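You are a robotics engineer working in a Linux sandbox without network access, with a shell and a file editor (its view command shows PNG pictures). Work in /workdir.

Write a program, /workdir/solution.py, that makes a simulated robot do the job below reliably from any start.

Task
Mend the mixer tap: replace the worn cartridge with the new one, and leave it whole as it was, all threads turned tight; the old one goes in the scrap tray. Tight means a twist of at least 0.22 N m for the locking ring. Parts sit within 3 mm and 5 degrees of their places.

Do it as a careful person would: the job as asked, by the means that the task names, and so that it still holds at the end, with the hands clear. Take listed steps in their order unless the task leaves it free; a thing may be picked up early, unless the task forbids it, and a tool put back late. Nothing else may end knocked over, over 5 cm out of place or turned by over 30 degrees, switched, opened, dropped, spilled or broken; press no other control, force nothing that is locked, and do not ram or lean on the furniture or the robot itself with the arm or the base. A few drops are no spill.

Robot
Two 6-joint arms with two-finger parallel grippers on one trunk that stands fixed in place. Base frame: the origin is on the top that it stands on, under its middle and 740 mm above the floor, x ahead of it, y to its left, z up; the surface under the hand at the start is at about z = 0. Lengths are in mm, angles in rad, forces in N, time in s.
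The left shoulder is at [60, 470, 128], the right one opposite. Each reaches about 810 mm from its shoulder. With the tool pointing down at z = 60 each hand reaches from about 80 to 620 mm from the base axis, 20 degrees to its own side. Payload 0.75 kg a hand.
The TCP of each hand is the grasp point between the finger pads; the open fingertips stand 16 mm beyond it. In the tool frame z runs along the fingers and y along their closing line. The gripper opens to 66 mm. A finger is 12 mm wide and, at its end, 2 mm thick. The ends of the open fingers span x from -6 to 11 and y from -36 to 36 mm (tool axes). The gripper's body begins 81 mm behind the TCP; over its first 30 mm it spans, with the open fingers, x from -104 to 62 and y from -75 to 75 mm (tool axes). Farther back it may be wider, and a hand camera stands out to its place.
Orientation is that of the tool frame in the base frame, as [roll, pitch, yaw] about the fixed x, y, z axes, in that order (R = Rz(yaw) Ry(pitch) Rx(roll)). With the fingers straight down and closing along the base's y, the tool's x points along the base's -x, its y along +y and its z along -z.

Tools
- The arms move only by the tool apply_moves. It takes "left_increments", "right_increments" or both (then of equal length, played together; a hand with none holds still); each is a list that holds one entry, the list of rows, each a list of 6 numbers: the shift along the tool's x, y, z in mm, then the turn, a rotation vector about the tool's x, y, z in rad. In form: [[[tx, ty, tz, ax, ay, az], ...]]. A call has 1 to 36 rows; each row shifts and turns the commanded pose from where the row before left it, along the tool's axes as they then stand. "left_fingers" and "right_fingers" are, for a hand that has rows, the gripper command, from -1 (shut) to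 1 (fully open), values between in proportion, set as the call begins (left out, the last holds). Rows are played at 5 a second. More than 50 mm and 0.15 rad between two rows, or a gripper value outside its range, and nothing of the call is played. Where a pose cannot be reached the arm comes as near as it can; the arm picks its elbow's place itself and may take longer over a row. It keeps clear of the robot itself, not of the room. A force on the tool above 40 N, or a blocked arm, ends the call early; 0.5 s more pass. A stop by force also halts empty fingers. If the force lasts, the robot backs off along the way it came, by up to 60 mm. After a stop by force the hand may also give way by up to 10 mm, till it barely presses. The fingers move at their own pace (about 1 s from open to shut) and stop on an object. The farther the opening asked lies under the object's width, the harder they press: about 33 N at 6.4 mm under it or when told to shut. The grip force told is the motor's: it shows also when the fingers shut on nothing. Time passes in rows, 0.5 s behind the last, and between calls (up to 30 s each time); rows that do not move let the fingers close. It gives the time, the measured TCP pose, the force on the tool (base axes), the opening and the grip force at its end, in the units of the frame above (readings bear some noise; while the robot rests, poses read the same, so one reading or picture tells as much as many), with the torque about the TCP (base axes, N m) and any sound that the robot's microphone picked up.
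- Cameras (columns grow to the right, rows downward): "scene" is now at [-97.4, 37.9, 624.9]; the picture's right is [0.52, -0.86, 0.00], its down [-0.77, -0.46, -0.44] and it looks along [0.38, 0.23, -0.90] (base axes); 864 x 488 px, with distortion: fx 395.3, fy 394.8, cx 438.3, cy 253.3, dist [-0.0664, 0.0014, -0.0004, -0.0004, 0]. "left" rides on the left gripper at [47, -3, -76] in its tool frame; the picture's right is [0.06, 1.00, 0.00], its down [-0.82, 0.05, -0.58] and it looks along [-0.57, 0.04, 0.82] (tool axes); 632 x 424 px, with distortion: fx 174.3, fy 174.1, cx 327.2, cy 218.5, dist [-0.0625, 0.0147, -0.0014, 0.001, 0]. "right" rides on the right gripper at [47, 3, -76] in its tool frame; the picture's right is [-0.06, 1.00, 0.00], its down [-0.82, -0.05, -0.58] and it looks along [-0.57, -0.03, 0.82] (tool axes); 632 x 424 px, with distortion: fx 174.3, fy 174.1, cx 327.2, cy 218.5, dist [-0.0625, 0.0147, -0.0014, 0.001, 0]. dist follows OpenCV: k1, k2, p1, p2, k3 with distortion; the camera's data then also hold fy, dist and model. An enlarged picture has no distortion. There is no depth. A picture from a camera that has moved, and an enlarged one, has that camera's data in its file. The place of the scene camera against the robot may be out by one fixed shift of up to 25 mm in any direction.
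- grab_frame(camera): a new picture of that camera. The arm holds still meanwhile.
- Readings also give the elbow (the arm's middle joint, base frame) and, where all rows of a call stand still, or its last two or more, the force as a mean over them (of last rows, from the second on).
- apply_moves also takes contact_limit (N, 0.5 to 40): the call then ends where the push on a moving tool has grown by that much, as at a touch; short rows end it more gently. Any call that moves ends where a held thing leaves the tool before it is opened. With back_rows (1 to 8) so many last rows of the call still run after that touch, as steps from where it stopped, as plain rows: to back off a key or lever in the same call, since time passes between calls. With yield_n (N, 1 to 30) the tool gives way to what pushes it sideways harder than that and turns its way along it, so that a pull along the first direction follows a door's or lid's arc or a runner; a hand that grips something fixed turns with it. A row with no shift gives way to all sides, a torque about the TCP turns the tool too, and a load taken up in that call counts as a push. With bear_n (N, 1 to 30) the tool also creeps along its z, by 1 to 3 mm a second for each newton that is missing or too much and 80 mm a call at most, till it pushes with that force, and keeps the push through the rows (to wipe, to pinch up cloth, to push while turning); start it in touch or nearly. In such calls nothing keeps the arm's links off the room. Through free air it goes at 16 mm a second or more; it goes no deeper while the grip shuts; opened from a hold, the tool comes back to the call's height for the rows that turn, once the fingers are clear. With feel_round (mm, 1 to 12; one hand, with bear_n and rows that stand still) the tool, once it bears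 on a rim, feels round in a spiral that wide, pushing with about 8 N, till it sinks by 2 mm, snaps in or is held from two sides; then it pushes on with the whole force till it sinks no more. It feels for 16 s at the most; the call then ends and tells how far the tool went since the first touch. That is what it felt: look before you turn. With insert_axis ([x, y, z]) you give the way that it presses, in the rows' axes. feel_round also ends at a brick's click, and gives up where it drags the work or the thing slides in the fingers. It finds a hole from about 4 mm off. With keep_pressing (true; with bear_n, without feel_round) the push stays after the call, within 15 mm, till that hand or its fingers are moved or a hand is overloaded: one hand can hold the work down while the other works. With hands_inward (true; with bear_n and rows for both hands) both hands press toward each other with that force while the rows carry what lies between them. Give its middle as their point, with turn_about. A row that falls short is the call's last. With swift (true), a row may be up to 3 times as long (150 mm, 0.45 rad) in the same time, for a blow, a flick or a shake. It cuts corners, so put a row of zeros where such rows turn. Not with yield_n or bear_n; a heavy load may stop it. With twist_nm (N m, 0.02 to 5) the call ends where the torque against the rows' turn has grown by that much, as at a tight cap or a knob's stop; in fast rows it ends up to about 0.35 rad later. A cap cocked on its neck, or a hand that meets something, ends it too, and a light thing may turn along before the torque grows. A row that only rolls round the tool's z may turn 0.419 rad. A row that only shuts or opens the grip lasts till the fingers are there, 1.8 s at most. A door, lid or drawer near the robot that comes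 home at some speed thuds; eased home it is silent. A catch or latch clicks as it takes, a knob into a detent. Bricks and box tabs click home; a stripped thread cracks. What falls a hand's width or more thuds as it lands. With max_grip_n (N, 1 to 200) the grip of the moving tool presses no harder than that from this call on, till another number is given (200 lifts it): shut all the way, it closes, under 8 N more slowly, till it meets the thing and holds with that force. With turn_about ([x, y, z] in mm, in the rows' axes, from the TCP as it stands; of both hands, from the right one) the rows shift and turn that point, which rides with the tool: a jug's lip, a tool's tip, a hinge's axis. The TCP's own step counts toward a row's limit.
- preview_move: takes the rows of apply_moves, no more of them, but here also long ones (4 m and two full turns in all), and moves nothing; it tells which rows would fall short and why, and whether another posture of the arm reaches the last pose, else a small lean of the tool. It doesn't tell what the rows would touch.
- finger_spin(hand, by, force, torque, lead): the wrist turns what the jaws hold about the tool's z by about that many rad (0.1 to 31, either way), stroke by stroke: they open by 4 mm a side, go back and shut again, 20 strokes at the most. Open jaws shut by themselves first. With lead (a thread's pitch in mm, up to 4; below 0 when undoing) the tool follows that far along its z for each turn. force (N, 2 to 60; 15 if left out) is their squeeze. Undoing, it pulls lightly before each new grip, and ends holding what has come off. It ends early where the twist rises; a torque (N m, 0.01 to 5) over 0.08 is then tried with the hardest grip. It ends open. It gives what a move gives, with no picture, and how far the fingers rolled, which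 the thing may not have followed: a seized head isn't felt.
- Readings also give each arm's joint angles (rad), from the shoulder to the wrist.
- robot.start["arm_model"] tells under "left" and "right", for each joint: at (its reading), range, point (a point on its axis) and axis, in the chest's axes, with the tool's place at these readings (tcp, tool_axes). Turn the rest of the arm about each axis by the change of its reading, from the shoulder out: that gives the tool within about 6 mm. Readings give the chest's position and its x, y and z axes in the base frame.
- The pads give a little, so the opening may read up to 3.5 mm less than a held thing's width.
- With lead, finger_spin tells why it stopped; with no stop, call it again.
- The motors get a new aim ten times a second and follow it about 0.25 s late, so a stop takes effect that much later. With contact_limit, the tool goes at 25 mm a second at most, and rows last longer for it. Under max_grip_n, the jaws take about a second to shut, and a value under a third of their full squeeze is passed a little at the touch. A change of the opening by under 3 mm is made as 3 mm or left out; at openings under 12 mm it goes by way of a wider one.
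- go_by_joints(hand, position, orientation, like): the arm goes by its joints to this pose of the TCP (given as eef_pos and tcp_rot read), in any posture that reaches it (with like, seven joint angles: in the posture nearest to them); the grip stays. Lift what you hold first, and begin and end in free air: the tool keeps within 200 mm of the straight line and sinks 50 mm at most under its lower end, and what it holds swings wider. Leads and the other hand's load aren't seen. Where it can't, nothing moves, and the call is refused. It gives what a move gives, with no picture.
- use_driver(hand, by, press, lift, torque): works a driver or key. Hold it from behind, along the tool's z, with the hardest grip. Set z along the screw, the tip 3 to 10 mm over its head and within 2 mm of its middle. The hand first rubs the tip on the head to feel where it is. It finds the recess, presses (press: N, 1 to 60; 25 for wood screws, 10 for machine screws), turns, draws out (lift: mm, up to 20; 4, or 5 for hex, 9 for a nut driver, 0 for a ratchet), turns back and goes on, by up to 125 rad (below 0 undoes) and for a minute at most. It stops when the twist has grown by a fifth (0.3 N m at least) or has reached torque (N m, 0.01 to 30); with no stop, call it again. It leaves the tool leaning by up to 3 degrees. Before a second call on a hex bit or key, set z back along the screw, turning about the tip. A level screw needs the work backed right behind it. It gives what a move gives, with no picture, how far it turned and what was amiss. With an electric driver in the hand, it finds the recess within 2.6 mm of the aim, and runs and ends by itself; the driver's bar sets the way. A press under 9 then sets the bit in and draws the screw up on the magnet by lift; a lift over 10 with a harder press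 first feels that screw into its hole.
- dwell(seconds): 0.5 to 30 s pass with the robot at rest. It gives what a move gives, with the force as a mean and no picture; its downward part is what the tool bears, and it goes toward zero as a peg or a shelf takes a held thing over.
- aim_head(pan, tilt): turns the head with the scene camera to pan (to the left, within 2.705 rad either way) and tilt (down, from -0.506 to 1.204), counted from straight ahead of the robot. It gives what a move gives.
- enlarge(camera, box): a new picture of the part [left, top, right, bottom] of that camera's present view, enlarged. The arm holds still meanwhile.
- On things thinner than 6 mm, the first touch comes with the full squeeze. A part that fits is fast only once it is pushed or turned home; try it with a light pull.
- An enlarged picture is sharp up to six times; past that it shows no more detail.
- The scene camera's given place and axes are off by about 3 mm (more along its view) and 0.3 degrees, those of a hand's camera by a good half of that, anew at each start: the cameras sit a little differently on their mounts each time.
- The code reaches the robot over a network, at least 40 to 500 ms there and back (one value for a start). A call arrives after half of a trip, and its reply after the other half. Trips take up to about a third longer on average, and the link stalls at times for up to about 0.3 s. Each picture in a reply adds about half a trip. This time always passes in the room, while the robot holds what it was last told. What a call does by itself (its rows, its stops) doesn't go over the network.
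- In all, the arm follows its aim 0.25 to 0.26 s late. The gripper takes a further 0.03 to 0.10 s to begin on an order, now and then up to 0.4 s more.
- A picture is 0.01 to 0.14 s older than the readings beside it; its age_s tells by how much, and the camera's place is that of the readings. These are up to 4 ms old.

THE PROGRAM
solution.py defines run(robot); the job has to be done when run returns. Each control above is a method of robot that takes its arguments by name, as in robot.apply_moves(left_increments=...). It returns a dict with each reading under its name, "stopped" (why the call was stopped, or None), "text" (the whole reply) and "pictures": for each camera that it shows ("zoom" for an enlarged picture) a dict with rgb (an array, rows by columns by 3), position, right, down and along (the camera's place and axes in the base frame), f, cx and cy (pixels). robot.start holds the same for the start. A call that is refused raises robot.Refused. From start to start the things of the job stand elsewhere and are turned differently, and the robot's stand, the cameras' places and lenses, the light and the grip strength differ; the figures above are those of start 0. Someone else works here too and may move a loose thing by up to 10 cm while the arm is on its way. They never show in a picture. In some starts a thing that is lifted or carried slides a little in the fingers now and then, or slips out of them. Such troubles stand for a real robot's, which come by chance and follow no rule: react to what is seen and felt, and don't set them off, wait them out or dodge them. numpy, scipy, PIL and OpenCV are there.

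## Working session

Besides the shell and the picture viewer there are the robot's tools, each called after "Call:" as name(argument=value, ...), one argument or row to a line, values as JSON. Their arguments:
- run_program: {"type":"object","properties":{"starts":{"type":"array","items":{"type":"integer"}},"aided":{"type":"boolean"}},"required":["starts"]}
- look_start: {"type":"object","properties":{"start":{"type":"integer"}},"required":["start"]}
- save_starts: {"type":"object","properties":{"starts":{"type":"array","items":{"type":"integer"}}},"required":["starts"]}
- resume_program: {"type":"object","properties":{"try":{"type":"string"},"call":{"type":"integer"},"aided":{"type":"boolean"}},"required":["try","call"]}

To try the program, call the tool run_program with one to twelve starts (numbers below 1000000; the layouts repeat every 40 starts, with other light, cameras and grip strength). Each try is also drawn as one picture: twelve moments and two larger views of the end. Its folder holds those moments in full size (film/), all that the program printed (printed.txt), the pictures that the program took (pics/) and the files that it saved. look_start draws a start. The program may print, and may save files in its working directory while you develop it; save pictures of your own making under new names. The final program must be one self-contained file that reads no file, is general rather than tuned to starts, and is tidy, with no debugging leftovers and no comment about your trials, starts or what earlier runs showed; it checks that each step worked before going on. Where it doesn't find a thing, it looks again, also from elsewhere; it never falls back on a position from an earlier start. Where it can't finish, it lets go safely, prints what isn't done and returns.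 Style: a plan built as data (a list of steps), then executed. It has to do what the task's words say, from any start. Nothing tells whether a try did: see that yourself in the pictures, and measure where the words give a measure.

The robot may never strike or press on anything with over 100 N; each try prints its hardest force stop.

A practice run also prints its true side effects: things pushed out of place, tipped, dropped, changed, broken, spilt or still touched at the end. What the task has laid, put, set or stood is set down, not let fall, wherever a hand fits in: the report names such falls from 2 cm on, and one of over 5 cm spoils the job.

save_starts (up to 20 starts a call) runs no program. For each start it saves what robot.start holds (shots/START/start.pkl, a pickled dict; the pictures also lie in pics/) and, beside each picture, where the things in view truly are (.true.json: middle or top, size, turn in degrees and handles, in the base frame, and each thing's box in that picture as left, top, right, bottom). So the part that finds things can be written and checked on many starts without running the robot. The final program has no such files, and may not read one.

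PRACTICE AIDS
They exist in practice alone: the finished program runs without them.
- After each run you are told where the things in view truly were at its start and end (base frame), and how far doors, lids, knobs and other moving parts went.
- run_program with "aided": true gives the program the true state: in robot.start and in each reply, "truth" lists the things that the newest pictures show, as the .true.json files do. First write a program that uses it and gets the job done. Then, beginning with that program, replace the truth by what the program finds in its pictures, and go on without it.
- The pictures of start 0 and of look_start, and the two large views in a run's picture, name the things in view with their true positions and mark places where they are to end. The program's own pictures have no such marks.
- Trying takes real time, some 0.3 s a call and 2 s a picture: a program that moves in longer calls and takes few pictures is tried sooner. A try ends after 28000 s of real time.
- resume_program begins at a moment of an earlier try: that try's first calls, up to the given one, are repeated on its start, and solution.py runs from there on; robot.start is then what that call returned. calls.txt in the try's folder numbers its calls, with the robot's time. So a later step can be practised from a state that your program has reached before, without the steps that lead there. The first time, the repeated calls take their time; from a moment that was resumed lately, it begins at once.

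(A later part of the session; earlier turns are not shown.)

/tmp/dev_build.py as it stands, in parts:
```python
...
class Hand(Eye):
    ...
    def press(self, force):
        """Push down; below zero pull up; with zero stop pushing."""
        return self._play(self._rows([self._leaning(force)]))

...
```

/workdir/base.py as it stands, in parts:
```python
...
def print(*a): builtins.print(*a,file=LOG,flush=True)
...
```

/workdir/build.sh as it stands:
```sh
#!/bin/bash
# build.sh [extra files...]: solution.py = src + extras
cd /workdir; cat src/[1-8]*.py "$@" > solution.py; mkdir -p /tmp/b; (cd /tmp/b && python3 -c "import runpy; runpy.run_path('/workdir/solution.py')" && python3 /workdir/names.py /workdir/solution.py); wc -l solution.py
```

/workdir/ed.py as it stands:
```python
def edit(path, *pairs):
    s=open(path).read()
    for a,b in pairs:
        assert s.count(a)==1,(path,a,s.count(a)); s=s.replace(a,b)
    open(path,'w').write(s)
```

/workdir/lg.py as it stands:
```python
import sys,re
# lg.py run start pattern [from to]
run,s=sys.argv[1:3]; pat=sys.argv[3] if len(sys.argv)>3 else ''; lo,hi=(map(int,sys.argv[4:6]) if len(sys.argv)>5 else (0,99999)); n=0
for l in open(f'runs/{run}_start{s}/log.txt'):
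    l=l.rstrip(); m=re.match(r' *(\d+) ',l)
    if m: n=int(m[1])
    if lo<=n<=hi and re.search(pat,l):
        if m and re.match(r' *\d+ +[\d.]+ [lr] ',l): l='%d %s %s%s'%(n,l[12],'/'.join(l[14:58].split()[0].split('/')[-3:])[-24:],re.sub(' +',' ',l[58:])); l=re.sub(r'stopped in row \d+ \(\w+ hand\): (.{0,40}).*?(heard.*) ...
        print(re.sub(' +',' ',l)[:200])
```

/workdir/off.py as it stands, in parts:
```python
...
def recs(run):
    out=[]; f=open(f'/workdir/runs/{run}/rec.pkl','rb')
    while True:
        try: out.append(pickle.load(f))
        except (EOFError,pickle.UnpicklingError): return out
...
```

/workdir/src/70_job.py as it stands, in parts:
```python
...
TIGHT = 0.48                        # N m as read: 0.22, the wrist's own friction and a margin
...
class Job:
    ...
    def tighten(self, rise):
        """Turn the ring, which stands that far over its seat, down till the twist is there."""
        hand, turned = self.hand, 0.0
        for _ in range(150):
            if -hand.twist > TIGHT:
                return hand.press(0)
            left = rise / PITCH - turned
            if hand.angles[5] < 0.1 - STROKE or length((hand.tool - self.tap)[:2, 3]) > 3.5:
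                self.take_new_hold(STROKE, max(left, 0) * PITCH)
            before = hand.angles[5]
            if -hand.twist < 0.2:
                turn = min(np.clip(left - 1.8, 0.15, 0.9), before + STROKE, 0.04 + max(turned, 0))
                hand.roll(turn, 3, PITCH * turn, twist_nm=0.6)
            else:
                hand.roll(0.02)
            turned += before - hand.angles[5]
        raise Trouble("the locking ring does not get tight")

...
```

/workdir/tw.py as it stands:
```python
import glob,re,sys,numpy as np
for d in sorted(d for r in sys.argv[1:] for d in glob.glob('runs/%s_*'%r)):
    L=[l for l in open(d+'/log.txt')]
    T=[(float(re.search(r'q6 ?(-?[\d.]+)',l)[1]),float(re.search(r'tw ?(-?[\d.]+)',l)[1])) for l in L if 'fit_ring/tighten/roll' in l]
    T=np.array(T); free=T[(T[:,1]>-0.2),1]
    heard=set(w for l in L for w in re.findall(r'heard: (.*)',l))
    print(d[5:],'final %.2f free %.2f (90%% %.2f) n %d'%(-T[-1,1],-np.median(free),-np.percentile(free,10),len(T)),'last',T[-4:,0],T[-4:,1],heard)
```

View /workdir/runs/055_start328/film.png

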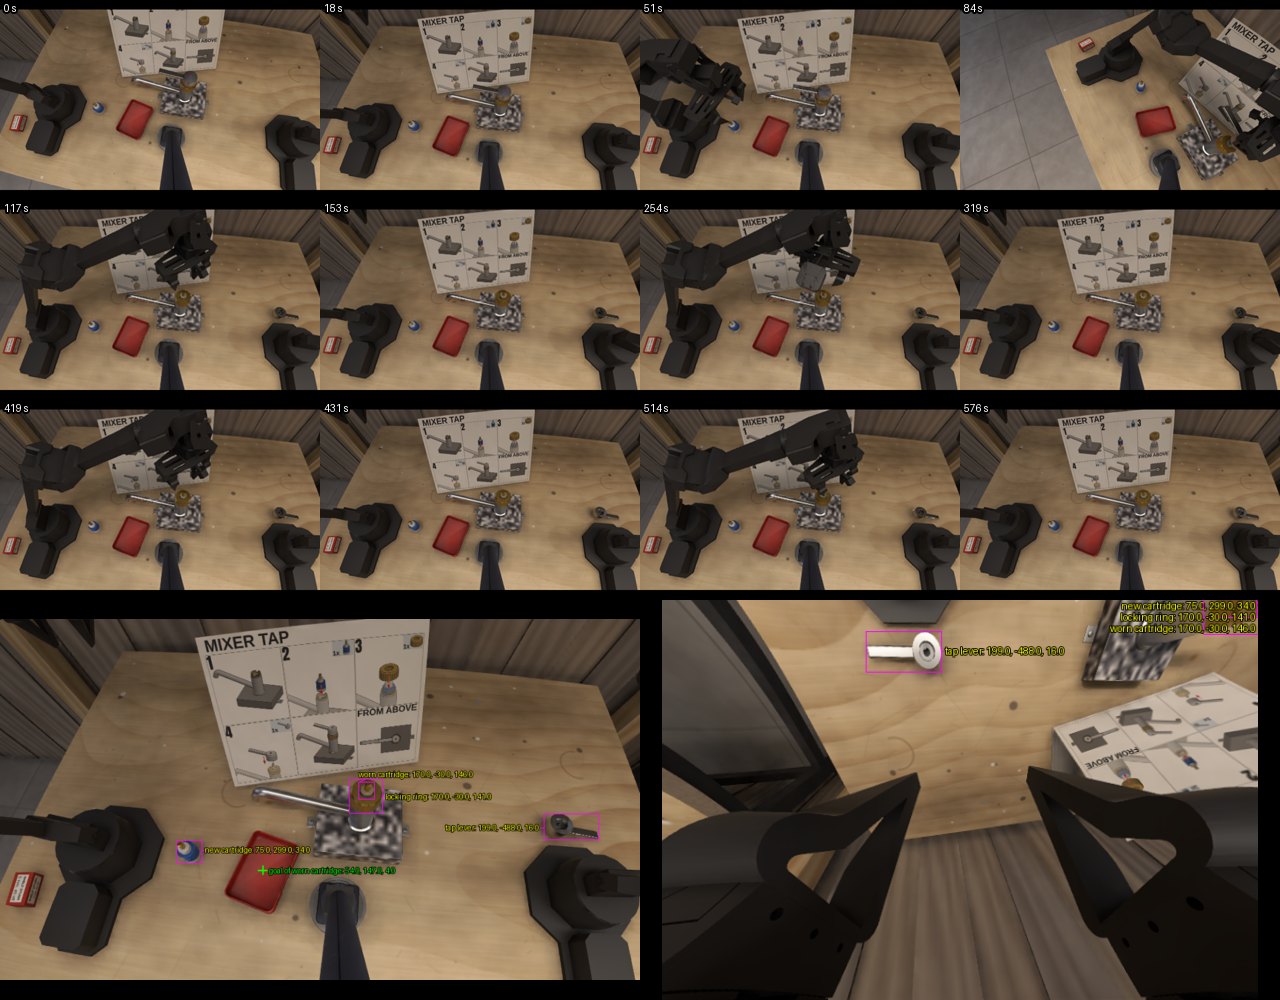

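Call:
run_program(
  starts=[335,336,337,338,339,340,341,342],
)

```text
start 335: the program ran to its end; ended at 648 s after 489 calls; force stops 0; side effects: none; picture: runs/056_start335/film.png
truly, at the start (base frame, mm): new cartridge middle [165.0, 11.0, 34.0], turned 34.0 degrees; locking ring middle [80.0, 180.0, 141.0], turned 90.0 degrees; tap lever middle [80.0, 142.0, 177.0], turned 90.0 degrees; tray top [192.0, -138.0, 4.0], turned 87.0 degrees; shelf stud box middle [290.0, -470.0, 14.0], turned 8.0 degrees
truly, at the end (base frame, mm): new cartridge middle [80.0, 180.0, 146.0], turned -89.0 degrees; locking ring middle [80.0, 180.0, 141.0], turned 15.0 degrees; tap lever middle [81.0, 142.0, 177.0], turned 91.0 degrees; worn cartridge middle [185.0, -136.0, 38.0], turned -152.0 degrees; tray top [192.0, -138.0, 4.0], turned 87.0 degrees; shelf stud box middle [290.0, -470.0, 14.0], turned 8.0 degrees; scrap tray middle [192.0, -138.0, 13.0], turned 87.0 degrees
The tap is mended.
calls 489 clock 647.8 real 605 MB 239

start 336: the program ran to its end; ended at 562 s after 456 calls; force stops 0; side effects: none; picture: runs/056_start336/film.png
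truly, at the start (base frame, mm): new cartridge middle [9.0, 281.0, 34.0], turned 69.0 degrees; locking ring middle [170.0, -30.0, 141.0], turned -90.0 degrees; tap lever middle [170.0, 8.0, 177.0], turned -90.0 degrees; tray top [160.0, 239.0, 4.0], turned -97.0 degrees; scrap tray middle [160.0, 239.0, 13.0], turned -97.0 degrees
truly, at the end (base frame, mm): new cartridge middle [170.0, -31.0, 146.0], turned 89.0 degrees; locking ring middle [170.0, -30.0, 141.0], turned -161.0 degrees; tap lever middle [170.0, 8.0, 177.0], turned -90.0 degrees; worn cartridge middle [161.0, 249.0, 38.0], turned -177.0 degrees; tray top [160.0, 239.0, 4.0], turned -97.0 degrees; scrap tray middle [160.0, 239.0, 13.0], turned -97.0 degrees
The tap is mended.
calls 456 clock 561.8 real 525 MB 278

start 337: the program ran to its end; ended at 491 s after 437 calls; force stops 0; side effects: none; picture: runs/056_start337/film.png
truly, at the start (base frame, mm): new cartridge middle [58.0, 119.0, 34.0], turned 26.0 degrees; locking ring middle [170.0, -30.0, 141.0], turned -90.0 degrees; tap lever middle [170.0, 8.0, 177.0], turned -90.0 degrees; tray top [195.0, 278.0, 4.0], turned 31.0 degrees; scrap tray middle [195.0, 278.0, 13.0], turned 31.0 degrees
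truly, at the end (base frame, mm): new cartridge middle [169.0, -30.0, 146.0], turned 90.0 degrees; locking ring middle [170.0, -30.0, 141.0], turned 173.0 degrees; tap lever middle [170.0, 8.0, 177.0], turned -90.0 degrees; worn cartridge middle [197.0, 286.0, 38.0], turned -8.0 degrees; tray top [195.0, 278.0, 4.0], turned 31.0 degrees; scrap tray middle [195.0, 278.0, 13.0], turned 31.0 degrees
The tap is mended.
calls 437 clock 490.9 real 475 MB 239

start 338: the program ran to its end; ended at 593 s after 437 calls; force stops 0; side effects: none; picture: runs/056_start338/film.png
truly, at the start (base frame, mm): new cartridge middle [240.0, 222.0, 34.0], turned 131.0 degrees; locking ring middle [320.0, 20.0, 141.0], turned -90.0 degrees; tap lever middle [320.0, 58.0, 177.0], turned -90.0 degrees; tray top [224.0, 399.0, 4.0], turned -115.0 degrees; scrap tray middle [224.0, 399.0, 13.0], turned -115.0 degrees; leaflet middle [563.0, 120.0, 133.0], turned -86.0 degrees
truly, at the end (base frame, mm): new cartridge middle [319.0, 20.0, 146.0], turned -90.0 degrees; locking ring middle [320.0, 20.0, 141.0], turned -177.0 degrees; tap lever middle [320.0, 58.0, 177.0], turned -90.0 degrees; worn cartridge middle [239.0, 430.0, 38.0], turned -36.0 degrees; tray top [224.0, 399.0, 4.0], turned -115.0 degrees; scrap tray middle [224.0, 399.0, 13.0], turned -115.0 degrees; shelf stud box middle [110.0, 670.0, 14.0], turned -172.0 degrees
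The tap is mended.
calls 437 clock 592.8 real 560 MB 277

start 339: the program ran to its end; ended at 589 s after 446 calls; force stops 0; side effects: none; picture: runs/056_start339/film.png
truly, at the start (base frame, mm): new cartridge middle [30.0, 112.0, 34.0], turned 8.0 degrees; locking ring middle [170.0, -30.0, 141.0], turned -90.0 degrees; tap lever middle [170.0, 8.0, 177.0], turned -90.0 degrees; tray top [145.0, 229.0, 4.0], turned -75.0 degrees; leaflet middle [369.0, 58.0, 133.0], turned -88.0 degrees; scrap tray middle [145.0, 229.0, 13.0], turned -75.0 degrees
truly, at the end (base frame, mm): new cartridge middle [169.0, -30.0, 146.0], turned -93.0 degrees; locking ring middle [170.0, -30.0, 141.0], turned -165.0 degrees; tap lever middle [170.0, 8.0, 177.0], turned -91.0 degrees; worn cartridge middle [135.0, 242.0, 38.0], turned -163.0 degrees; tray top [145.0, 229.0, 4.0], turned -75.0 degrees; scrap tray middle [145.0, 229.0, 13.0], turned -75.0 degrees
The tap is mended.
calls 446 clock 588.8 real 554 MB 243

start 340: the program ran to its end; ended at 889 s after 620 calls; force stops 0; side effects: none; picture: runs/056_start340/film.png
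truly, at the start (base frame, mm): new cartridge middle [157.0, -190.0, 34.0], turned -117.0 degrees; locking ring middle [80.0, 180.0, 141.0], turned 90.0 degrees; tap lever middle [80.0, 142.0, 177.0], turned 90.0 degrees; tray top [33.0, -196.0, 4.0], turned 74.0 degrees; shelf stud box middle [290.0, -470.0, 14.0], turned 8.0 degrees
truly, at the end (base frame, mm): new cartridge middle [79.0, 180.0, 146.0], turned 90.0 degrees; locking ring middle [80.0, 180.0, 141.0], turned 21.0 degrees; tap lever middle [80.0, 142.0, 177.0], turned 90.0 degrees; worn cartridge middle [33.0, -199.0, 38.0], turned -173.0 degrees; tray top [33.0, -196.0, 4.0], turned 74.0 degrees; shelf stud box middle [290.0, -470.0, 14.0], turned 8.0 degrees
Trouble: the locking ring slipped out.
The tap is mended.
calls 620 clock 888.5 real 804 MB 356

start 341: the program ran to its end; ended at 701 s after 452 calls; force stops 0; side effects: none; picture: runs/056_start341/film.png
truly, at the start (base frame, mm): new cartridge middle [35.0, 250.0, 34.0], turned 56.0 degrees; locking ring middle [170.0, -30.0, 141.0], turned -90.0 degrees; tap lever middle [170.0, 8.0, 177.0], turned -90.0 degrees; tray top [146.0, 249.0, 4.0], turned -103.0 degrees; scrap tray middle [146.0, 249.0, 13.0], turned -103.0 degrees
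truly, at the end (base frame, mm): new cartridge middle [170.0, -30.0, 146.0], turned 90.0 degrees; locking ring middle [170.0, -30.0, 141.0], turned -159.0 degrees; tap lever middle [170.0, 8.0, 177.0], turned -89.0 degrees; worn cartridge middle [155.0, 259.0, 38.0], turned 180.0 degrees; tray top [146.0, 249.0, 4.0], turned -103.0 degrees; scrap tray middle [146.0, 249.0, 13.0], turned -103.0 degrees
The tap is mended.
calls 452 clock 700.6 real 650 MB 278

start 342: the program ran to its end; ended at 538 s after 411 calls; force stops 0; side effects: none; picture: runs/056_start342/film.png
truly, at the start (base frame, mm): new cartridge middle [151.0, 155.0, 34.0], turned -48.0 degrees; locking ring middle [320.0, 20.0, 141.0], turned -90.0 degrees; tap lever middle [320.0, 58.0, 177.0], turned -90.0 degrees; tray top [322.0, 299.0, 4.0], turned -81.0 degrees; scrap tray middle [322.0, 299.0, 13.0], turned -81.0 degrees
truly, at the end (base frame, mm): locking ring middle [320.0, 20.0, 141.0], turned -149.0 degrees; tap lever middle [320.0, 58.0, 177.0], turned -90.0 degrees; worn cartridge middle [330.0, 297.0, 38.0], turned -78.0 degrees; tray top [322.0, 299.0, 4.0], turned -81.0 degrees; scrap tray middle [322.0, 299.0, 13.0], turned -81.0 degrees; shelf stud box middle [110.0, 670.0, 14.0], turned -172.0 degrees
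The tap is mended.
calls 411 clock 537.6 real 514 MB 239
```

```bash
cd /workdir; python3 tw.py 055; python3 tw.py 056; python3 lg.py 056 342 'tighten' | tail -8 | cut -c1-120; cp solution.py /tmp/dev_build.py
```

```text
055_start325 final 0.55 free 0.06 (90% 0.08) n 41 last [-0.17 -0.21 -0.32 -0.34] [-0.36 -0.16 -0.46 -0.55] {'snap', 'pop'}
055_start327 final 0.51 free 0.07 (90% 0.09) n 40 last [-0.13 -0.26 -0.37 -0.39] [-0.09 -0.09 -0.44 -0.51] {'snap', 'pop'}
056_start335 final 0.55 free 0.07 (90% 0.11) n 45 last [-0.2  -0.22 -0.23 -0.25] [-0.32 -0.34 -0.48 -0.55] {'pop', 'snap'}
056_start336 final 0.54 free 0.05 (90% 0.09) n 38 last [ 0.16  0.02 -0.11 -0.22] [-0.09 -0.05 -0.13 -0.54] {'pop', 'snap'}
056_start337 final 0.51 free 0.07 (90% 0.09) n 39 last [ 0.03 -0.08 -0.09 -0.11] [-0.05 -0.39 -0.45 -0.51] {'pop', 'snap'}
056_start338 final 0.52 free 0.07 (90% 0.09) n 40 last [-0.18 -0.3  -0.33 -0.44] [-0.1  -0.36 -0.16 -0.52] {'pop', 'snap'}
056_start339 final 0.52 free 0.07 (90% 0.10) n 45 last [-0.42 -0.44 -0.46 -0.47] [-0.34 -0.43 -0.47 -0.52] {'pop', 'snap'}
056_start340 final 0.59 free 0.06 (90% 0.10) n 44 last [-0.14 -0.15 -0.17 -0.18] [-0.41 -0.47 -0.47 -0.59] {'pop', 'snap'}
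056_start341 final 0.50 free 0.05 (90% 0.08) n 40 last [-0.2  -0.32 -0.34 -0.35] [-0.07 -0.37 -0.45 -0.5 ] {'pop', 'snap'}
056_start342 final 0.62 free 0.05 (90% 0.08) n 38 last [ 0.12 -0.02 -0.16 -0.26] [-0.02 -0.04 -0.06 -0.62] {'pop', 'snap'}
337 l fit_ring/tighten/roll p -0.2 -0.9 151.4 tilt 0.9 q6 0.54 F 7.1-11.9 14.1 tw-0.07 w 53.0
338 l fit_ring/tighten/roll p -0.3 -0.9 151.3 tilt 1.1 q6 0.40 F 8.2-14.6 17.9 tw-0.06 w 53.0
339 l fit_ring/tighten/roll p -0.3 -0.9 151.2 tilt 1.1 q6 0.26 F 8.0-14.2 17.0 tw-0.06 w 53.0
340 l fit_ring/tighten/roll p -0.3 -0.8 151.1 tilt 1.2 q6 0.12 F 5.3-12.4 15.0 tw-0.02 w 53.0
341 l fit_ring/tighten/roll p -0.4 -0.8 151.0 tilt 1.3 q6-0.02 F 8.2-14.3 16.7 tw-0.04 w 53.0
342 l fit_ring/tighten/roll p -0.4 -0.7 151.0 tilt 1.3 q6-0.16 F 2.9 -5.4 10.7 tw-0.06 w 53.0
343 l fit_ring/tighten/roll p -0.4 -0.7 151.0 tilt 1.4 q6-0.26 F 1.3 -4.7 9.5 tw-0.62 w 53.0
344 l fit_ring/tighten/press p -0.4 -0.5 151.0 tilt 1.4 q6-0.27 F -4.5 6.1 -1.8 tw 0.08 w 53.0Traceback (most recent call last):
  File "/workdir/tw.py", line 5, in <module>
    T=np.array(T); free=T[(T[:,1]>-0.2),1]
                           ~^^^^^
IndexError: too many indices for array: array is 1-dimensional, but 2 were indexed
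```

```bash
cd /workdir; python3 lg.py 056 341 'tighten' | tail -5 | cut -c1-120; cat > solution.py <<'E'
import numpy as np
def run(robot):
    out=[]
    for k in range(24):
        r=robot.apply_moves(left_increments=[[[0,0,0,0,0,-0.008],[0]*6,[0]*6]]); out.append('%.3f:%.2f'%(r['left_joint angles'][6],r['left_torque'][2]))
    print(' '.join(out))
E
```

```text
385 l fit_ring/tighten/roll p -0.1 -0.3 151.0 tilt 0.1 q6-0.20 F 1.1 -3.4 12.2 tw-0.07 w 52.1
386 l fit_ring/tighten/roll p 0.4 -0.5 150.8 tilt 0.2 q6-0.32 F -0.5 -0.3 10.1 tw-0.37 w 51.5
387 l fit_ring/tighten/roll p 0.4 -0.5 150.8 tilt 0.2 q6-0.34 F -2.9 7.7 5.1 tw-0.45 w 51.5
388 l fit_ring/tighten/roll p 0.5 -0.5 150.7 tilt 0.2 q6-0.35 F -2.9 7.6 3.8 tw-0.50 w 51.5
389 l fit_ring/tighten/press p 0.6 -0.4 150.8 tilt 0.3 q6-0.36 F -3.4 12.2 -5.5 tw-0.05 w 51.5
```

Call:
resume_program(
  try="056_start341",
  call=389,
)

```text
start 341: the program ran to its end; ended at 651 s after 24 calls; force stops 0; side effects: mx ring is still touched; picture: runs/057_start341/film.png
truly, at the start (base frame, mm): new cartridge middle [35.0, 250.0, 34.0], turned 56.0 degrees; locking ring middle [170.0, -30.0, 141.0], turned -90.0 degrees; tap lever middle [170.0, 8.0, 177.0], turned -90.0 degrees; tray top [146.0, 249.0, 4.0], turned -103.0 degrees; scrap tray middle [146.0, 249.0, 13.0], turned -103.0 degrees
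truly, at the end (base frame, mm): locking ring middle [170.0, -30.0, 141.0], turned -148.0 degrees; tap lever middle [-76.0, 230.0, 23.0], turned -94.0 degrees; worn cartridge middle [155.0, 259.0, 38.0], turned 180.0 degrees; tray top [146.0, 249.0, 4.0], turned -103.0 degrees; leaflet middle [369.0, -88.0, 133.0], turned -95.0 degrees; scrap tray middle [146.0, 249.0, 13.0], turned -103.0 degrees
-0.358:-0.08 -0.356:-0.24 -0.353:-0.34 -0.351:-0.36 -0.337:-0.35 -0.328:-0.21 -0.318:-0.25 -0.309:-0.24 -0.290:-0.06 -0.288:-0.07 -0.278:-0.01 -0.265:-0.06 -0.255:-0.10 -0.255:-0.08 -0.243:-0.05 -0.230:-0.05 -0.229:-0.07 -0.218:-0.09 -0.208:-0.03 -0.208:-0.03 -0.195:-0.09 -0.185:-0.07 -0.175:-0.08 -0.175:-0.10
```

```bash
cd /workdir; wc -l solution.py; ls runs | tail -3; ./build.sh; grep -n "open(\|pickle\|import \|truth\|print(" solution.py; awk 'length>150' solution.py | wc -l; grep -n "#" solution.py | grep -v "# --" | cut -c1-190
```

```text
6 solution.py
056_start341
056_start342
057_start341
unused local place in lambda
unused local hinge in route
unused local angle in flank_lines
unused local least in blobs
unused local labels in blobs
unused local camera in misses
unused local view in tinted
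unused local pose in tinted
unused local yaw in blindness
unused local margin in bounds
unused local side in genexpr
unused local side in genexpr
unused local turn in in_fingers
unused local poses in colouring
unused local pose in _guesses
unused local near in _guesses
unused local usual in _fit
unused local but in obstacles
unused local plain in scrap_worn
2273 solution.py
6:import copy
7:from itertools import islice, product
9:import cv2
10:import numpy as np
11:from scipy.ndimage import gaussian_filter, gaussian_filter1d, map_coordinates
12:from scipy.spatial import cKDTree
13:from scipy.spatial.transform import Rotation
2257:        print("Trouble: %s." % trouble)
2271:            print("Not done: %s." % "; ".join(name for name, *_ in PLAN[number:]))
2273:    print("The tap is mended.")
0
117:STIFFNESS = np.array([90.0, 200, 220, 20, 37, 10])     # of the joints, in N m per rad
118:DRAG = 6.0                          # the push that the joints' friction feigns on the way down
120:TRAVEL = 232.0                      # height of the tool between places
121:REACH = 530.0                       # how far from its shoulder a hand can point straight down over the tap
123:POST = np.zeros(2)                  # the foot of the head's post
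135:        self.low[2] += 0.30             # nearly stretched, the arm falls short of its aims
184:        self.wood = None                # the table top's colour in this camera
205:        self.shift = np.zeros(3)        # of its true place from the stated one
231:        self.true = self.chain          # where the readings really put the tool
232:        self.bias = np.zeros(6)         # learnt part of the lead that the command needs
238:        self.mount = self.stated_mount  # the camera in the tool frame
239:        self.measured = False           # whether the mount has been fitted to pictures
241:        self.part = self.held = None    # what it carries, and its pose in the tool frame
242:        self.girth = 0.0                # how wide that is between the fingers
244:        self.hurdle = lambda place: 0   # how much higher than usual a place has to be passed
408:        return "every row is in reach" in answer or "the other arm" in answer       # which is taken away first
530:        self.covered = np.zeros(self.rgb.shape[:2], np.uint8)       # by the fingers
607:        self.bare = self.wood & (cv2.blur(self.redness + self.yellowness, (3, 3)) > -0.14)      # paper is paler
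714:BLOCK = np.array([84.1, 74.1])      # half sizes of the stone block, along and across the spout
716:HUB_TOP = 191.0                     # with the hot and cold mark on it
717:MARK_PITCH = 5.3                    # from the middle of the red square to that of the blue one
826:    pale = (glare > 0.1) & (colours.light < glare - 0.35)       # glare washes the colours out
938:STEEPEST = 0.72                     # the slant of the tool when it puts a part down
939:LOW_MIDDLE = 41.0                   # a part that is put down with its middle higher than this is on its end
949:    short = 6.0                     # of the point, the tool stops
980:    tilt_cost = 150                 # room, in mm per rad, that has to be gained by a slanting grip
1118:GOOD_FIT = 0.58                     # the share of a part's outline that has to show in a picture
1144:        self.mark = None            # the pixels of the lever's hot and cold mark
1303:MIDDLE = 18.0                       # about how high the middle of a fallen part lies
1347:        edges = np.pad(np.complex64((yy - xx - 2j * xy) / (xx + yy + 0.01)), margin)    # with twice their direction as phase
1382:        for _ in range(2):          # the second time, all start from the pose that most of them found
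1409:TRAY = np.array([70.0, 50.0])       # half sizes
1412:# The hand's body as boxes in the tool frame, which reach back without end: least x, most x, half width, foremost z.
1510:PITCH = 2.0 / (2 * np.pi)           # of the ring's thread, per rad
1511:THREAD = 6.0                        # the ring's way from the start of the thread to its seat
1512:STROKE = 2.7                        # the last joint turns this far to either side on the ring
1513:TIGHT = 0.48                        # N m as read: 0.22, the wrist's own friction and a margin
1526:        self.hand = None            # the one that works at the tap
1528:        self.places = {}            # where the parts that are off the tap were last seen
1529:        self.fallen = set()         # those of them that may not stand on their feet, ready to be picked
1712:                    handy = pose[:2, 2] @ unit(hand.chain.shoulder - place[:2])     # lying with its top toward the arm
1714:            lying = lean > 1 and least > 3      # it has to be taken up again, in a better grip
1759:            grip = backed(grip, 2 * np.sign(excess))        # the parts are wider toward the foot
1777:        swings = length(inverse(hand.held)[:2, 3]) > 30         # held by its arm, the lever gives way and no touch is felt
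1881:            start, easing = hand.angles[5], [] if stroke else [0.1] * 5       # a ring that sticks gives way to short turns
```

```bash
cd /workdir; for s in 335 336 337 338 339 340 341 342; do python3 lg.py 056 $s 'unscrew/roll' | head -5 | sed 's/.*q6/q6/; s/ F.*tw/ tw/; s/ w .*//' | tr '\n' ' '; echo; done; for r in "046 288" "048 300" "048 302" "048 306"; do python3 lg.py $r 'tighten' | tail -4 | cut -c1-110; done
```

```text
q6-2.61 tw 0.13 q6-2.52 tw 0.05 q6-2.43 tw 0.04 q6-2.34 tw 0.05 q6-2.25 tw 0.06 
q6-2.61 tw 0.14 q6-2.51 tw 0.12 q6-2.42 tw 0.06 q6-2.33 tw 0.05 q6-2.23 tw 0.04 
q6-2.61 tw 0.09 q6-2.52 tw 0.10 q6-2.43 tw 0.10 q6-2.34 tw 0.07 q6-2.25 tw 0.10 
q6-2.61 tw 0.09 q6-2.53 tw 0.05 q6-2.44 tw 0.07 q6-2.35 tw 0.06 q6-2.26 tw 0.05 
q6-2.60 tw 0.09 q6-2.52 tw 0.04 q6-2.42 tw 0.05 q6-2.33 tw 0.07 q6-2.24 tw 0.08 
q6-2.60 tw 0.07 q6-2.51 tw 0.01 q6-2.41 tw 0.01 q6-2.32 tw 0.03 q6-2.22 tw 0.01 
q6-2.61 tw 0.08 q6-2.52 tw 0.05 q6-2.43 tw 0.05 q6-2.35 tw 0.04 q6-2.26 tw 0.07 
q6-2.61 tw 0.11 q6-2.53 tw 0.07 q6-2.44 tw 0.05 q6-2.34 tw 0.08 q6-2.25 tw 0.05 
392 l fit_ring/tighten/roll p -1.6 -0.4 147.8 tilt 2.0 q6-0.10 F -0.7 -4.8 15.1 tw-0.31 w 51.6
393 l fit_ring/tighten/roll p -1.6 -0.4 147.8 tilt 2.1 q6-0.11 F -0.3 -3.1 12.9 tw-0.39 w 51.6
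394 l fit_ring/tighten/roll p -1.6 -0.3 147.8 tilt 2.0 q6-0.12 F 0.2 -7.9 16.7 tw-0.48 w 51.6
395 l fit_ring/tighten/press p -1.6 -0.4 147.8 tilt 2.0 q6-0.13 F 2.0 -9.1 6.9 tw 0.08 w 51.6
433 l fit_ring/tighten/roll p 0.0 -0.8 150.3 tilt 0.2 q6-0.06 F 0.4 -6.2 9.2 tw-0.29 w 53.0
434 l fit_ring/tighten/roll p -0.0 -0.8 150.3 tilt 0.3 q6-0.08 F -2.3 -4.9 9.2 tw-0.32 w 53.0
435 l fit_ring/tighten/roll p -0.1 -0.8 150.3 tilt 0.3 q6-0.09 F -0.5 -7.1 11.5 tw-0.48 w 53.0
436 l fit_ring/tighten/press p -0.1 -0.7 150.3 tilt 0.3 q6-0.09 F 1.1 -6.7 -0.5 tw 0.06 w 53.0
432 l fit_ring/tighten/roll p -0.4 -1.4 148.6 tilt 0.7 q6 0.14 F 5.9-11.3 14.4 tw-0.07 w 53.0
433 l fit_ring/tighten/roll p -0.5 -1.3 148.6 tilt 0.8 q6-0.00 F 6.1 -9.9 14.6 tw-0.06 w 53.0
434 l fit_ring/tighten/roll p -0.5 -1.2 148.5 tilt 0.7 q6-0.11 F 5.5 -8.7 14.7 tw-0.48 w 53.0
435 l fit_ring/tighten/press p -0.5 -1.1 148.6 tilt 0.9 q6-0.11 F 2.8 -5.2 0.1 tw 0.00 w 53.0
526 l fit_ring/tighten/roll p 0.1 0.1 149.4 tilt 0.5 q6 0.06 F -0.4 -6.3 15.5 tw-0.10 w 51.8
527 l fit_ring/tighten/roll p 0.1 0.2 149.4 tilt 0.5 q6-0.07 F 0.8 -5.5 14.7 tw-0.18 w 51.8
528 l fit_ring/tighten/roll p 0.0 0.3 149.1 tilt 0.6 q6-0.18 F 0.6 -6.2 15.4 tw-0.49 w 51.5
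529 l fit_ring/tighten/press p 0.0 0.3 149.1 tilt 0.6 q6-0.18 F 1.7 -4.1 -0.7 tw 0.12 w 51.5
```

```bash
cd /workdir; python3 lg.py 056 341 'grasp/fingers' | head -2 | cut -c1-60; cat > solution.py <<'E'
import numpy as np
def run(robot):
    out=[]
    for k in range(20):
        r=robot.apply_moves(left_increments=[[[0,0,0,0,0,-0.008],[0]*6,[0]*6]]); out.append('%.3f:%.2f'%(r['left_joint angles'][6],r['left_torque'][2]))
    print(' '.join(out))
E
```

```text
63 l rip_on_tap/grasp/fingers p 0.2 0.1 177.9 tilt 0.1 q6-0.
108 l rip_on_tap/grasp/fingers p -0.4 -0.2 148.9 tilt 0.2 q6
```

Call:
resume_program(
  try="048_start300",
  call=436,
)

```text
start 300: the program ran to its end; ended at 496 s after 20 calls; force stops 0; side effects: mx ring is still touched; picture: runs/058_start300/film.png
truly, at the start (base frame, mm): new cartridge middle [157.0, -190.0, 34.0], turned -117.0 degrees; locking ring middle [80.0, 180.0, 141.0], turned 90.0 degrees; tap lever middle [80.0, 142.0, 177.0], turned 90.0 degrees; tray top [33.0, -196.0, 4.0], turned 74.0 degrees; shelf stud box middle [290.0, -470.0, 14.0], turned 8.0 degrees
truly, at the end (base frame, mm): new cartridge middle [80.0, 181.0, 146.0], turned -91.0 degrees; locking ring middle [80.0, 180.0, 141.0], turned 22.0 degrees; tap lever middle [289.0, 176.0, 23.0], turned 128.0 degrees; worn cartridge middle [34.0, -200.0, 38.0], turned -174.0 degrees; tray top [33.0, -196.0, 4.0], turned 74.0 degrees; leaflet middle [-181.0, 89.0, 133.0], turned 90.0 degrees; shelf stud box middle [290.0, -470.0, 14.0], turned 8.0 degrees; scrap tray middle [33.0, -196.0, 13.0], turned 74.0 degrees
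-0.091:-0.12 -0.089:-0.23 -0.079:-0.24 -0.066:-0.19 -0.061:-0.21 -0.038:-0.07 -0.033:-0.03 -0.030:-0.09 -0.017:-0.06 -0.012:-0.06 0.002:-0.04 0.005:-0.06 0.014:-0.10 0.014:-0.14 0.024:-0.06 0.033:-0.07 0.042:-0.07 0.051:-0.05 0.059:-0.06 0.070:-0.06
```

Call:
resume_program(
  try="048_start306",
  call=529,
)

```text
start 306: the program ran to its end; ended at 635 s after 20 calls; force stops 0; side effects: mx ring is still touched; picture: runs/059_start306/film.png
truly, at the start (base frame, mm): new cartridge middle [195.0, 53.0, 34.0], turned 161.0 degrees; locking ring middle [80.0, 180.0, 141.0], turned 90.0 degrees; tap lever middle [80.0, 142.0, 177.0], turned 90.0 degrees; tray top [90.0, -126.0, 4.0], turned -6.0 degrees; shelf stud box middle [290.0, -470.0, 14.0], turned 8.0 degrees
truly, at the end (base frame, mm): new cartridge middle [80.0, 181.0, 146.0], turned -89.0 degrees; locking ring middle [80.0, 180.0, 141.0], turned 4.0 degrees; tap lever middle [285.0, 140.0, 23.0], turned 128.0 degrees; worn cartridge middle [105.0, -129.0, 38.0], turned -69.0 degrees; tray top [90.0, -126.0, 4.0], turned -6.0 degrees; shelf stud box middle [290.0, -470.0, 14.0], turned 8.0 degrees; leaflet middle [-230.0, 109.0, 133.0], turned 111.0 degrees; scrap tray middle [90.0, -126.0, 13.0], turned -6.0 degrees
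-0.180:-0.28 -0.178:-0.20 -0.176:-0.31 -0.161:-0.29 -0.152:-0.25 -0.141:-0.25 -0.127:-0.21 -0.120:-0.17 -0.113:-0.13 -0.099:-0.11 -0.089:-0.07 -0.089:-0.08 -0.075:-0.06 -0.066:-0.06 -0.052:-0.05 -0.045:-0.05 -0.038:-0.06 -0.031:-0.05 -0.021:-0.07 -0.014:-0.07
```

Call:
resume_program(
  try="056_start341",
  call=108,
)

```text
start 341: the program ran to its end; ended at 200 s after 20 calls; force stops 0; side effects: mx ring is still touched; picture: runs/060_start341/film.png
truly, at the start (base frame, mm): new cartridge middle [35.0, 250.0, 34.0], turned 56.0 degrees; locking ring middle [170.0, -30.0, 141.0], turned -90.0 degrees; tap lever middle [170.0, 8.0, 177.0], turned -90.0 degrees; tray top [146.0, 249.0, 4.0], turned -103.0 degrees; scrap tray middle [146.0, 249.0, 13.0], turned -103.0 degrees
truly, at the end (base frame, mm): new cartridge middle [35.0, 250.0, 34.0], turned 56.0 degrees; locking ring middle [170.0, -30.0, 141.0], turned -81.0 degrees; tap lever middle [-76.0, 230.0, 23.0], turned -94.0 degrees; worn cartridge middle [170.0, -30.0, 146.0], turned -90.0 degrees; tray top [146.0, 249.0, 4.0], turned -103.0 degrees; leaflet middle [369.0, -88.0, 133.0], turned -95.0 degrees; scrap tray middle [146.0, 249.0, 13.0], turned -103.0 degrees
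-2.700:0.02 -2.700:-0.09 -2.695:-0.17 -2.684:-0.18 -2.676:-0.16 -2.669:-0.13 -2.660:-0.13 -2.649:-0.10 -2.641:-0.14 -2.632:-0.13 -2.621:-0.10 -2.613:-0.13 -2.611:-0.12 -2.602:-0.07 -2.592:-0.09 -2.581:-0.08 -2.571:-0.06 -2.571:-0.11 -2.560:-0.02 -2.548:-0.06
```

```bash
cd /workdir; cat > solution.py <<'E'
import numpy as np
def series(robot,step,n):
    out=[]
    for k in range(n):
        r=robot.apply_moves(left_increments=[[[0,0,0,0,0,step],[0]*6,[0]*6]]); h=''.join(l for l in r['text'].splitlines() if l.startswith('heard'))
        out.append('%.3f:%.2f%s'%(r['left_joint angles'][6],r['left_torque'][2],h))
    print(' '.join(out), r['left_eef_pos'], r['left_gripper_width'], r['left_gripper_force'])
def run(robot):
    series(robot,0.015,26)
    series(robot,-0.015,26)
E
```

```text
(no output)
```

Call:
resume_program(
  try="048_start300",
  call=436,
)

```text
start 300: the program ran to its end; ended at 533 s after 52 calls; force stops 0; side effects: mx ring is still touched; picture: runs/061_start300/film.png
truly, at the start (base frame, mm): new cartridge middle [157.0, -190.0, 34.0], turned -117.0 degrees; locking ring middle [80.0, 180.0, 141.0], turned 90.0 degrees; tap lever middle [80.0, 142.0, 177.0], turned 90.0 degrees; tray top [33.0, -196.0, 4.0], turned 74.0 degrees; shelf stud box middle [290.0, -470.0, 14.0], turned 8.0 degrees
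truly, at the end (base frame, mm): new cartridge middle [80.0, 181.0, 146.0], turned -91.0 degrees; locking ring middle [80.0, 180.0, 141.0], turned 27.0 degrees; tap lever middle [289.0, 176.0, 23.0], turned 128.0 degrees; worn cartridge middle [34.0, -200.0, 38.0], turned -174.0 degrees; tray top [33.0, -196.0, 4.0], turned 74.0 degrees; leaflet middle [-181.0, 89.0, 133.0], turned 90.0 degrees; shelf stud box middle [290.0, -470.0, 14.0], turned 8.0 degrees; scrap tray middle [33.0, -196.0, 13.0], turned 74.0 degrees
-0.091:0.10 -0.093:0.35 -0.101:0.37 -0.115:0.49 -0.127:0.51 -0.134:0.53 -0.145:0.58 -0.161:0.64 -0.178:0.57 -0.199:0.53 -0.209:0.54 -0.253:0.24 -0.260:0.26 -0.278:0.32 -0.293:0.30 -0.309:0.29 -0.323:0.30 -0.339:0.27 -0.356:0.28 -0.365:0.22 -0.375:0.37 -0.391:0.41 -0.403:0.52 -0.407:0.54 -0.417:0.53 -0.429:0.65 [74.2, 176.3, 151.4] 51.4 28.0
-0.436:0.49 -0.438:0.25 -0.438:0.03 -0.436:-0.24 -0.435:-0.37 -0.428:-0.60 -0.417:-0.62 -0.394:-0.59 -0.367:-0.44 -0.349:-0.34 -0.332:-0.28 -0.309:-0.15 -0.290:-0.13 -0.279:-0.10 -0.258:0.01 -0.239:-0.05 -0.227:-0.06 -0.209:-0.05 -0.197:-0.03 -0.180:-0.06 -0.166:-0.05 -0.154:-0.01 -0.136:-0.03 -0.122:-0.04 -0.099:-0.04 -0.087:-0.03 [73.8, 176.5, 151.5] 51.4 27.4
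```

```bash
cd /workdir; python3 - <<'E'
from off import *
from ed import edit
out=[]
for d in sorted(glob.glob('runs/04[678]_*')+glob.glob('runs/05[56]_*')):
    r=recs(os.path.basename(d)); T=[(n,x) for n,x in enumerate(r) if 'tighten' in x[3]]
    if T:
        n,x=T[-1]; side='left' if 'left_increments' in x[1] else 'right'; out.append((x[2][side+'_gripper_force'],os.path.basename(d),n,side))
out.sort(); print([o[0] for o in out]); print(out[:3],out[-3:])
edit('src/70_job.py',
("TIGHT = 0.48                        # N m as read: 0.22, the wrist's own friction and a margin","TIGHT = 0.42                        # N m as read: 0.22, the wrist's own friction and a margin"),
('''        """Turn the ring, which stands that far over its seat, down till the twist is there."""
        hand, turned = self.hand, 0.0
        for _ in range(150):
            if -hand.twist > TIGHT:
                return hand.press(0)
''','''        """Turn the ring, which stands that far over its seat, down till the twist is there.

        One reading may be well off, so the readings have to pass the mark by a sum.
        """
        hand, turned, beyond = self.hand, 0.0, 0.0
        for _ in range(150):
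            beyond += max(-hand.twist - TIGHT, 0)
            if beyond > 0.18:
                return hand.press(0)
'''))
E
```

```text
[23.1, 27.9, 28.1, 28.4, 28.5, 28.5, 28.7, 28.8, 28.8, 28.8, 28.9, 29.1, 29.2, 29.2, 29.4, 29.8, 30.7, 30.7, 31.0, 31.1, 31.2, 31.8, 31.8, 31.9, 32.2, 32.4, 32.6, 32.8, 32.9, 32.9, 32.9, 32.9, 33.0, 33.1, 33.2, 33.3, 33.3, 33.4, 33.5]
[(23.1, '056_start338', 378, 'left'), (27.9, '055_start331', 385, 'left'), (28.1, '055_start332', 429, 'left')] [(33.3, '056_start336', 391, 'left'), (33.4, '048_start322', 358, 'left'), (33.5, '056_start342', 344, 'left')]
```

```bash
cd /workdir && ls && cat solution.py && cat build.sh && wc -l src/* && grep -n "def tighten" -A60 src/70_job.py
```

```text
an1.py
an10.py
an11.py
an12.py
an13.py
an14.py
an15.py
an16.py
an17.py
an18.py
an19.py
an2.py
an20.py
an21.py
an22.py
an23.py
an24.py
an25.py
an26.py
an3.py
an4.py
an5.py
an6.py
an7.py
an8.py
an9.py
ba.py
ba2.py
base.py
build.sh
dev.py
dev_awk.py
dev_drop.py
dev_exp.py
dev_fall.py
dev_slip.py
dev_tail.py
dev_truth.py
ed.py
exp.py
fl.sh
g1.py
g2.py
g3.py
g4.py
hands.pkl
lg.py
lib.py
mc.pkl
mc.py
mc2.pkl
mc2.py
mc3.log
mc3.py
mc4.py
mc5.pkl
mc5.py
mc6.py
model1.py
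montage.py
names.py
off.py
pics
plot.py
real.pkl
rec.py
runs
sh1.py
shots
sl.py
solution.py
src
src_v1
src_v10
src_v2
src_v3
src_v4
src_v5
src_v6
src_v7
src_v8
src_v9
start0
survey.py
t1.py
t10.py
t11.py
t12.py
t13.py
t14.py
t15.py
t16.py
t17.py
t18.py
t2.py
t3.py
t4.py
t5.py
t6.py
t7.py
t8.py
t9.py
tw.py
v
import numpy as np
def series(robot,step,n):
    out=[]
    for k in range(n):
        r=robot.apply_moves(left_increments=[[[0,0,0,0,0,step],[0]*6,[0]*6]]); h=''.join(l for l in r['text'].splitlines() if l.startswith('heard'))
        out.append('%.3f:%.2f%s'%(r['left_joint angles'][6],r['left_torque'][2],h))
    print(' '.join(out), r['left_eef_pos'], r['left_gripper_width'], r['left_gripper_force'])
def run(robot):
    series(robot,0.015,26)
    series(robot,-0.015,26)
#!/bin/bash
# build.sh [extra files...]: solution.py = src + extras
cd /workdir; cat src/[1-8]*.py "$@" > solution.py; mkdir -p /tmp/b; (cd /tmp/b && python3 -c "import runpy; runpy.run_path('/workdir/solution.py')" && python3 /workdir/names.py /workdir/solution.py); wc -l solution.py
    19 src/10_head.py
    94 src/20_poses.py
   400 src/30_hand.py
   198 src/40_view.py
    80 src/50_models.py
   144 src/55_calib.py
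   180 src/57_parts.py
   186 src/58_match.py
   101 src/59_fallen.py
   104 src/60_table.py
   732 src/70_job.py
    39 src/80_plan.py
  2277 total
436:    def tighten(self, rise):
437-        """Turn the ring, which stands that far over its seat, down till the twist is there.
438-
439-        One reading may be well off, so the readings have to pass the mark by a sum.
440-        """
441-        hand, turned, beyond = self.hand, 0.0, 0.0
442-        for _ in range(150):
443-            beyond += max(-hand.twist - TIGHT, 0)
444-            if beyond > 0.18:
445-                return hand.press(0)
446-            left = rise / PITCH - turned
447-            if hand.angles[5] < 0.1 - STROKE or length((hand.tool - self.tap)[:2, 3]) > 3.5:
448-                self.take_new_hold(STROKE, max(left, 0) * PITCH)
449-            before = hand.angles[5]
450-            if -hand.twist < 0.2:
451-                turn = min(np.clip(left - 1.8, 0.15, 0.9), before + STROKE, 0.04 + max(turned, 0))
452-                hand.roll(turn, 3, PITCH * turn, twist_nm=0.6)
453-            else:
454-                hand.roll(0.02)
455-            turned += before - hand.angles[5]
456-        raise Trouble("the locking ring does not get tight")
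457-
458-    def free_hands(self):
459-        """After trouble: put down what is carried, open the fingers and lift the hands."""
460-        for hand in self.hands:
461-            if hand.part is not None and not hand.holds():
462-                if hand.width > 4:
463-                    hand.lower(at_height(hand.tool, 30), 3)
464-                self.lose(hand.part, hand.tool)
465-                hand.part = None
466-            if hand.part is not None:
467-                hand.move(backed(hand.tool, np.clip(TRAVEL - 15 - hand.tool[2, 3], 0, 60)), 4)
468-                self.put_aside(hand, [hand])
469-            if hand.tool[2, 3] < TRAVEL - 5:
470-                hand.press(0)
471-                hand.fingers(min(hand.width + 20, 66))
472-                hand.move(backed(hand.tool, TRAVEL - hand.tool[2, 3]), 8)
473-
474-    # -- fallen parts
475-
476-    def likely_places(self, part):
477-        """Where the middle of a fallen part may lie: on the tap, where the table has changed, where the head does not see."""
478-        fall = self.places.get(part, self.tap)[:3, 3] * [1, 1, 0]
479-        if length(fall - self.tap[:3, 3]) < 70:
480-            yield placed(self.seat(part), [0, 0, 15 + MIDDLE])
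481-        self.finish()
482-        views = self.head.survey()
483-        self.see_tray(views)
484-        known = [(other, self.seat(other)) for other in (LEVER, RING)] + [item for item in self.places.items() if item[0] is not part]
485-        for view, (other, pose) in product(views, known):
486-            view.cover(balls_at(pose, other.balls))
487-        patches = [patch for patch in self.table.newcomers(views) if length(patch - fall) < 300 or self.table.hurdle(patch) < 100]
488-        eye, patches = views[0].pose[:3, 3], sorted(patches, key=lambda patch: length(patch - fall))[:7]
489-        for patch in patches + [eye + (fall - eye) * eye[2] / (eye[2] - height) for height in (20, 130)]:
490-            for floor, side in ((0, 1), (BLOCK_TOP, -1)):
491-                place = np.r_[(patch + (eye - patch) * (floor + MIDDLE) / eye[2])[:2], floor + MIDDLE]
492-                if side * (np.abs(placed(inverse(self.tap), place)[:2]) - BLOCK).max() > -12:
493-                    yield place
494-
495-    def see_fallen(self, hand, part, place):
496-        """The sighting of a part that lies near a place, or None."""
```

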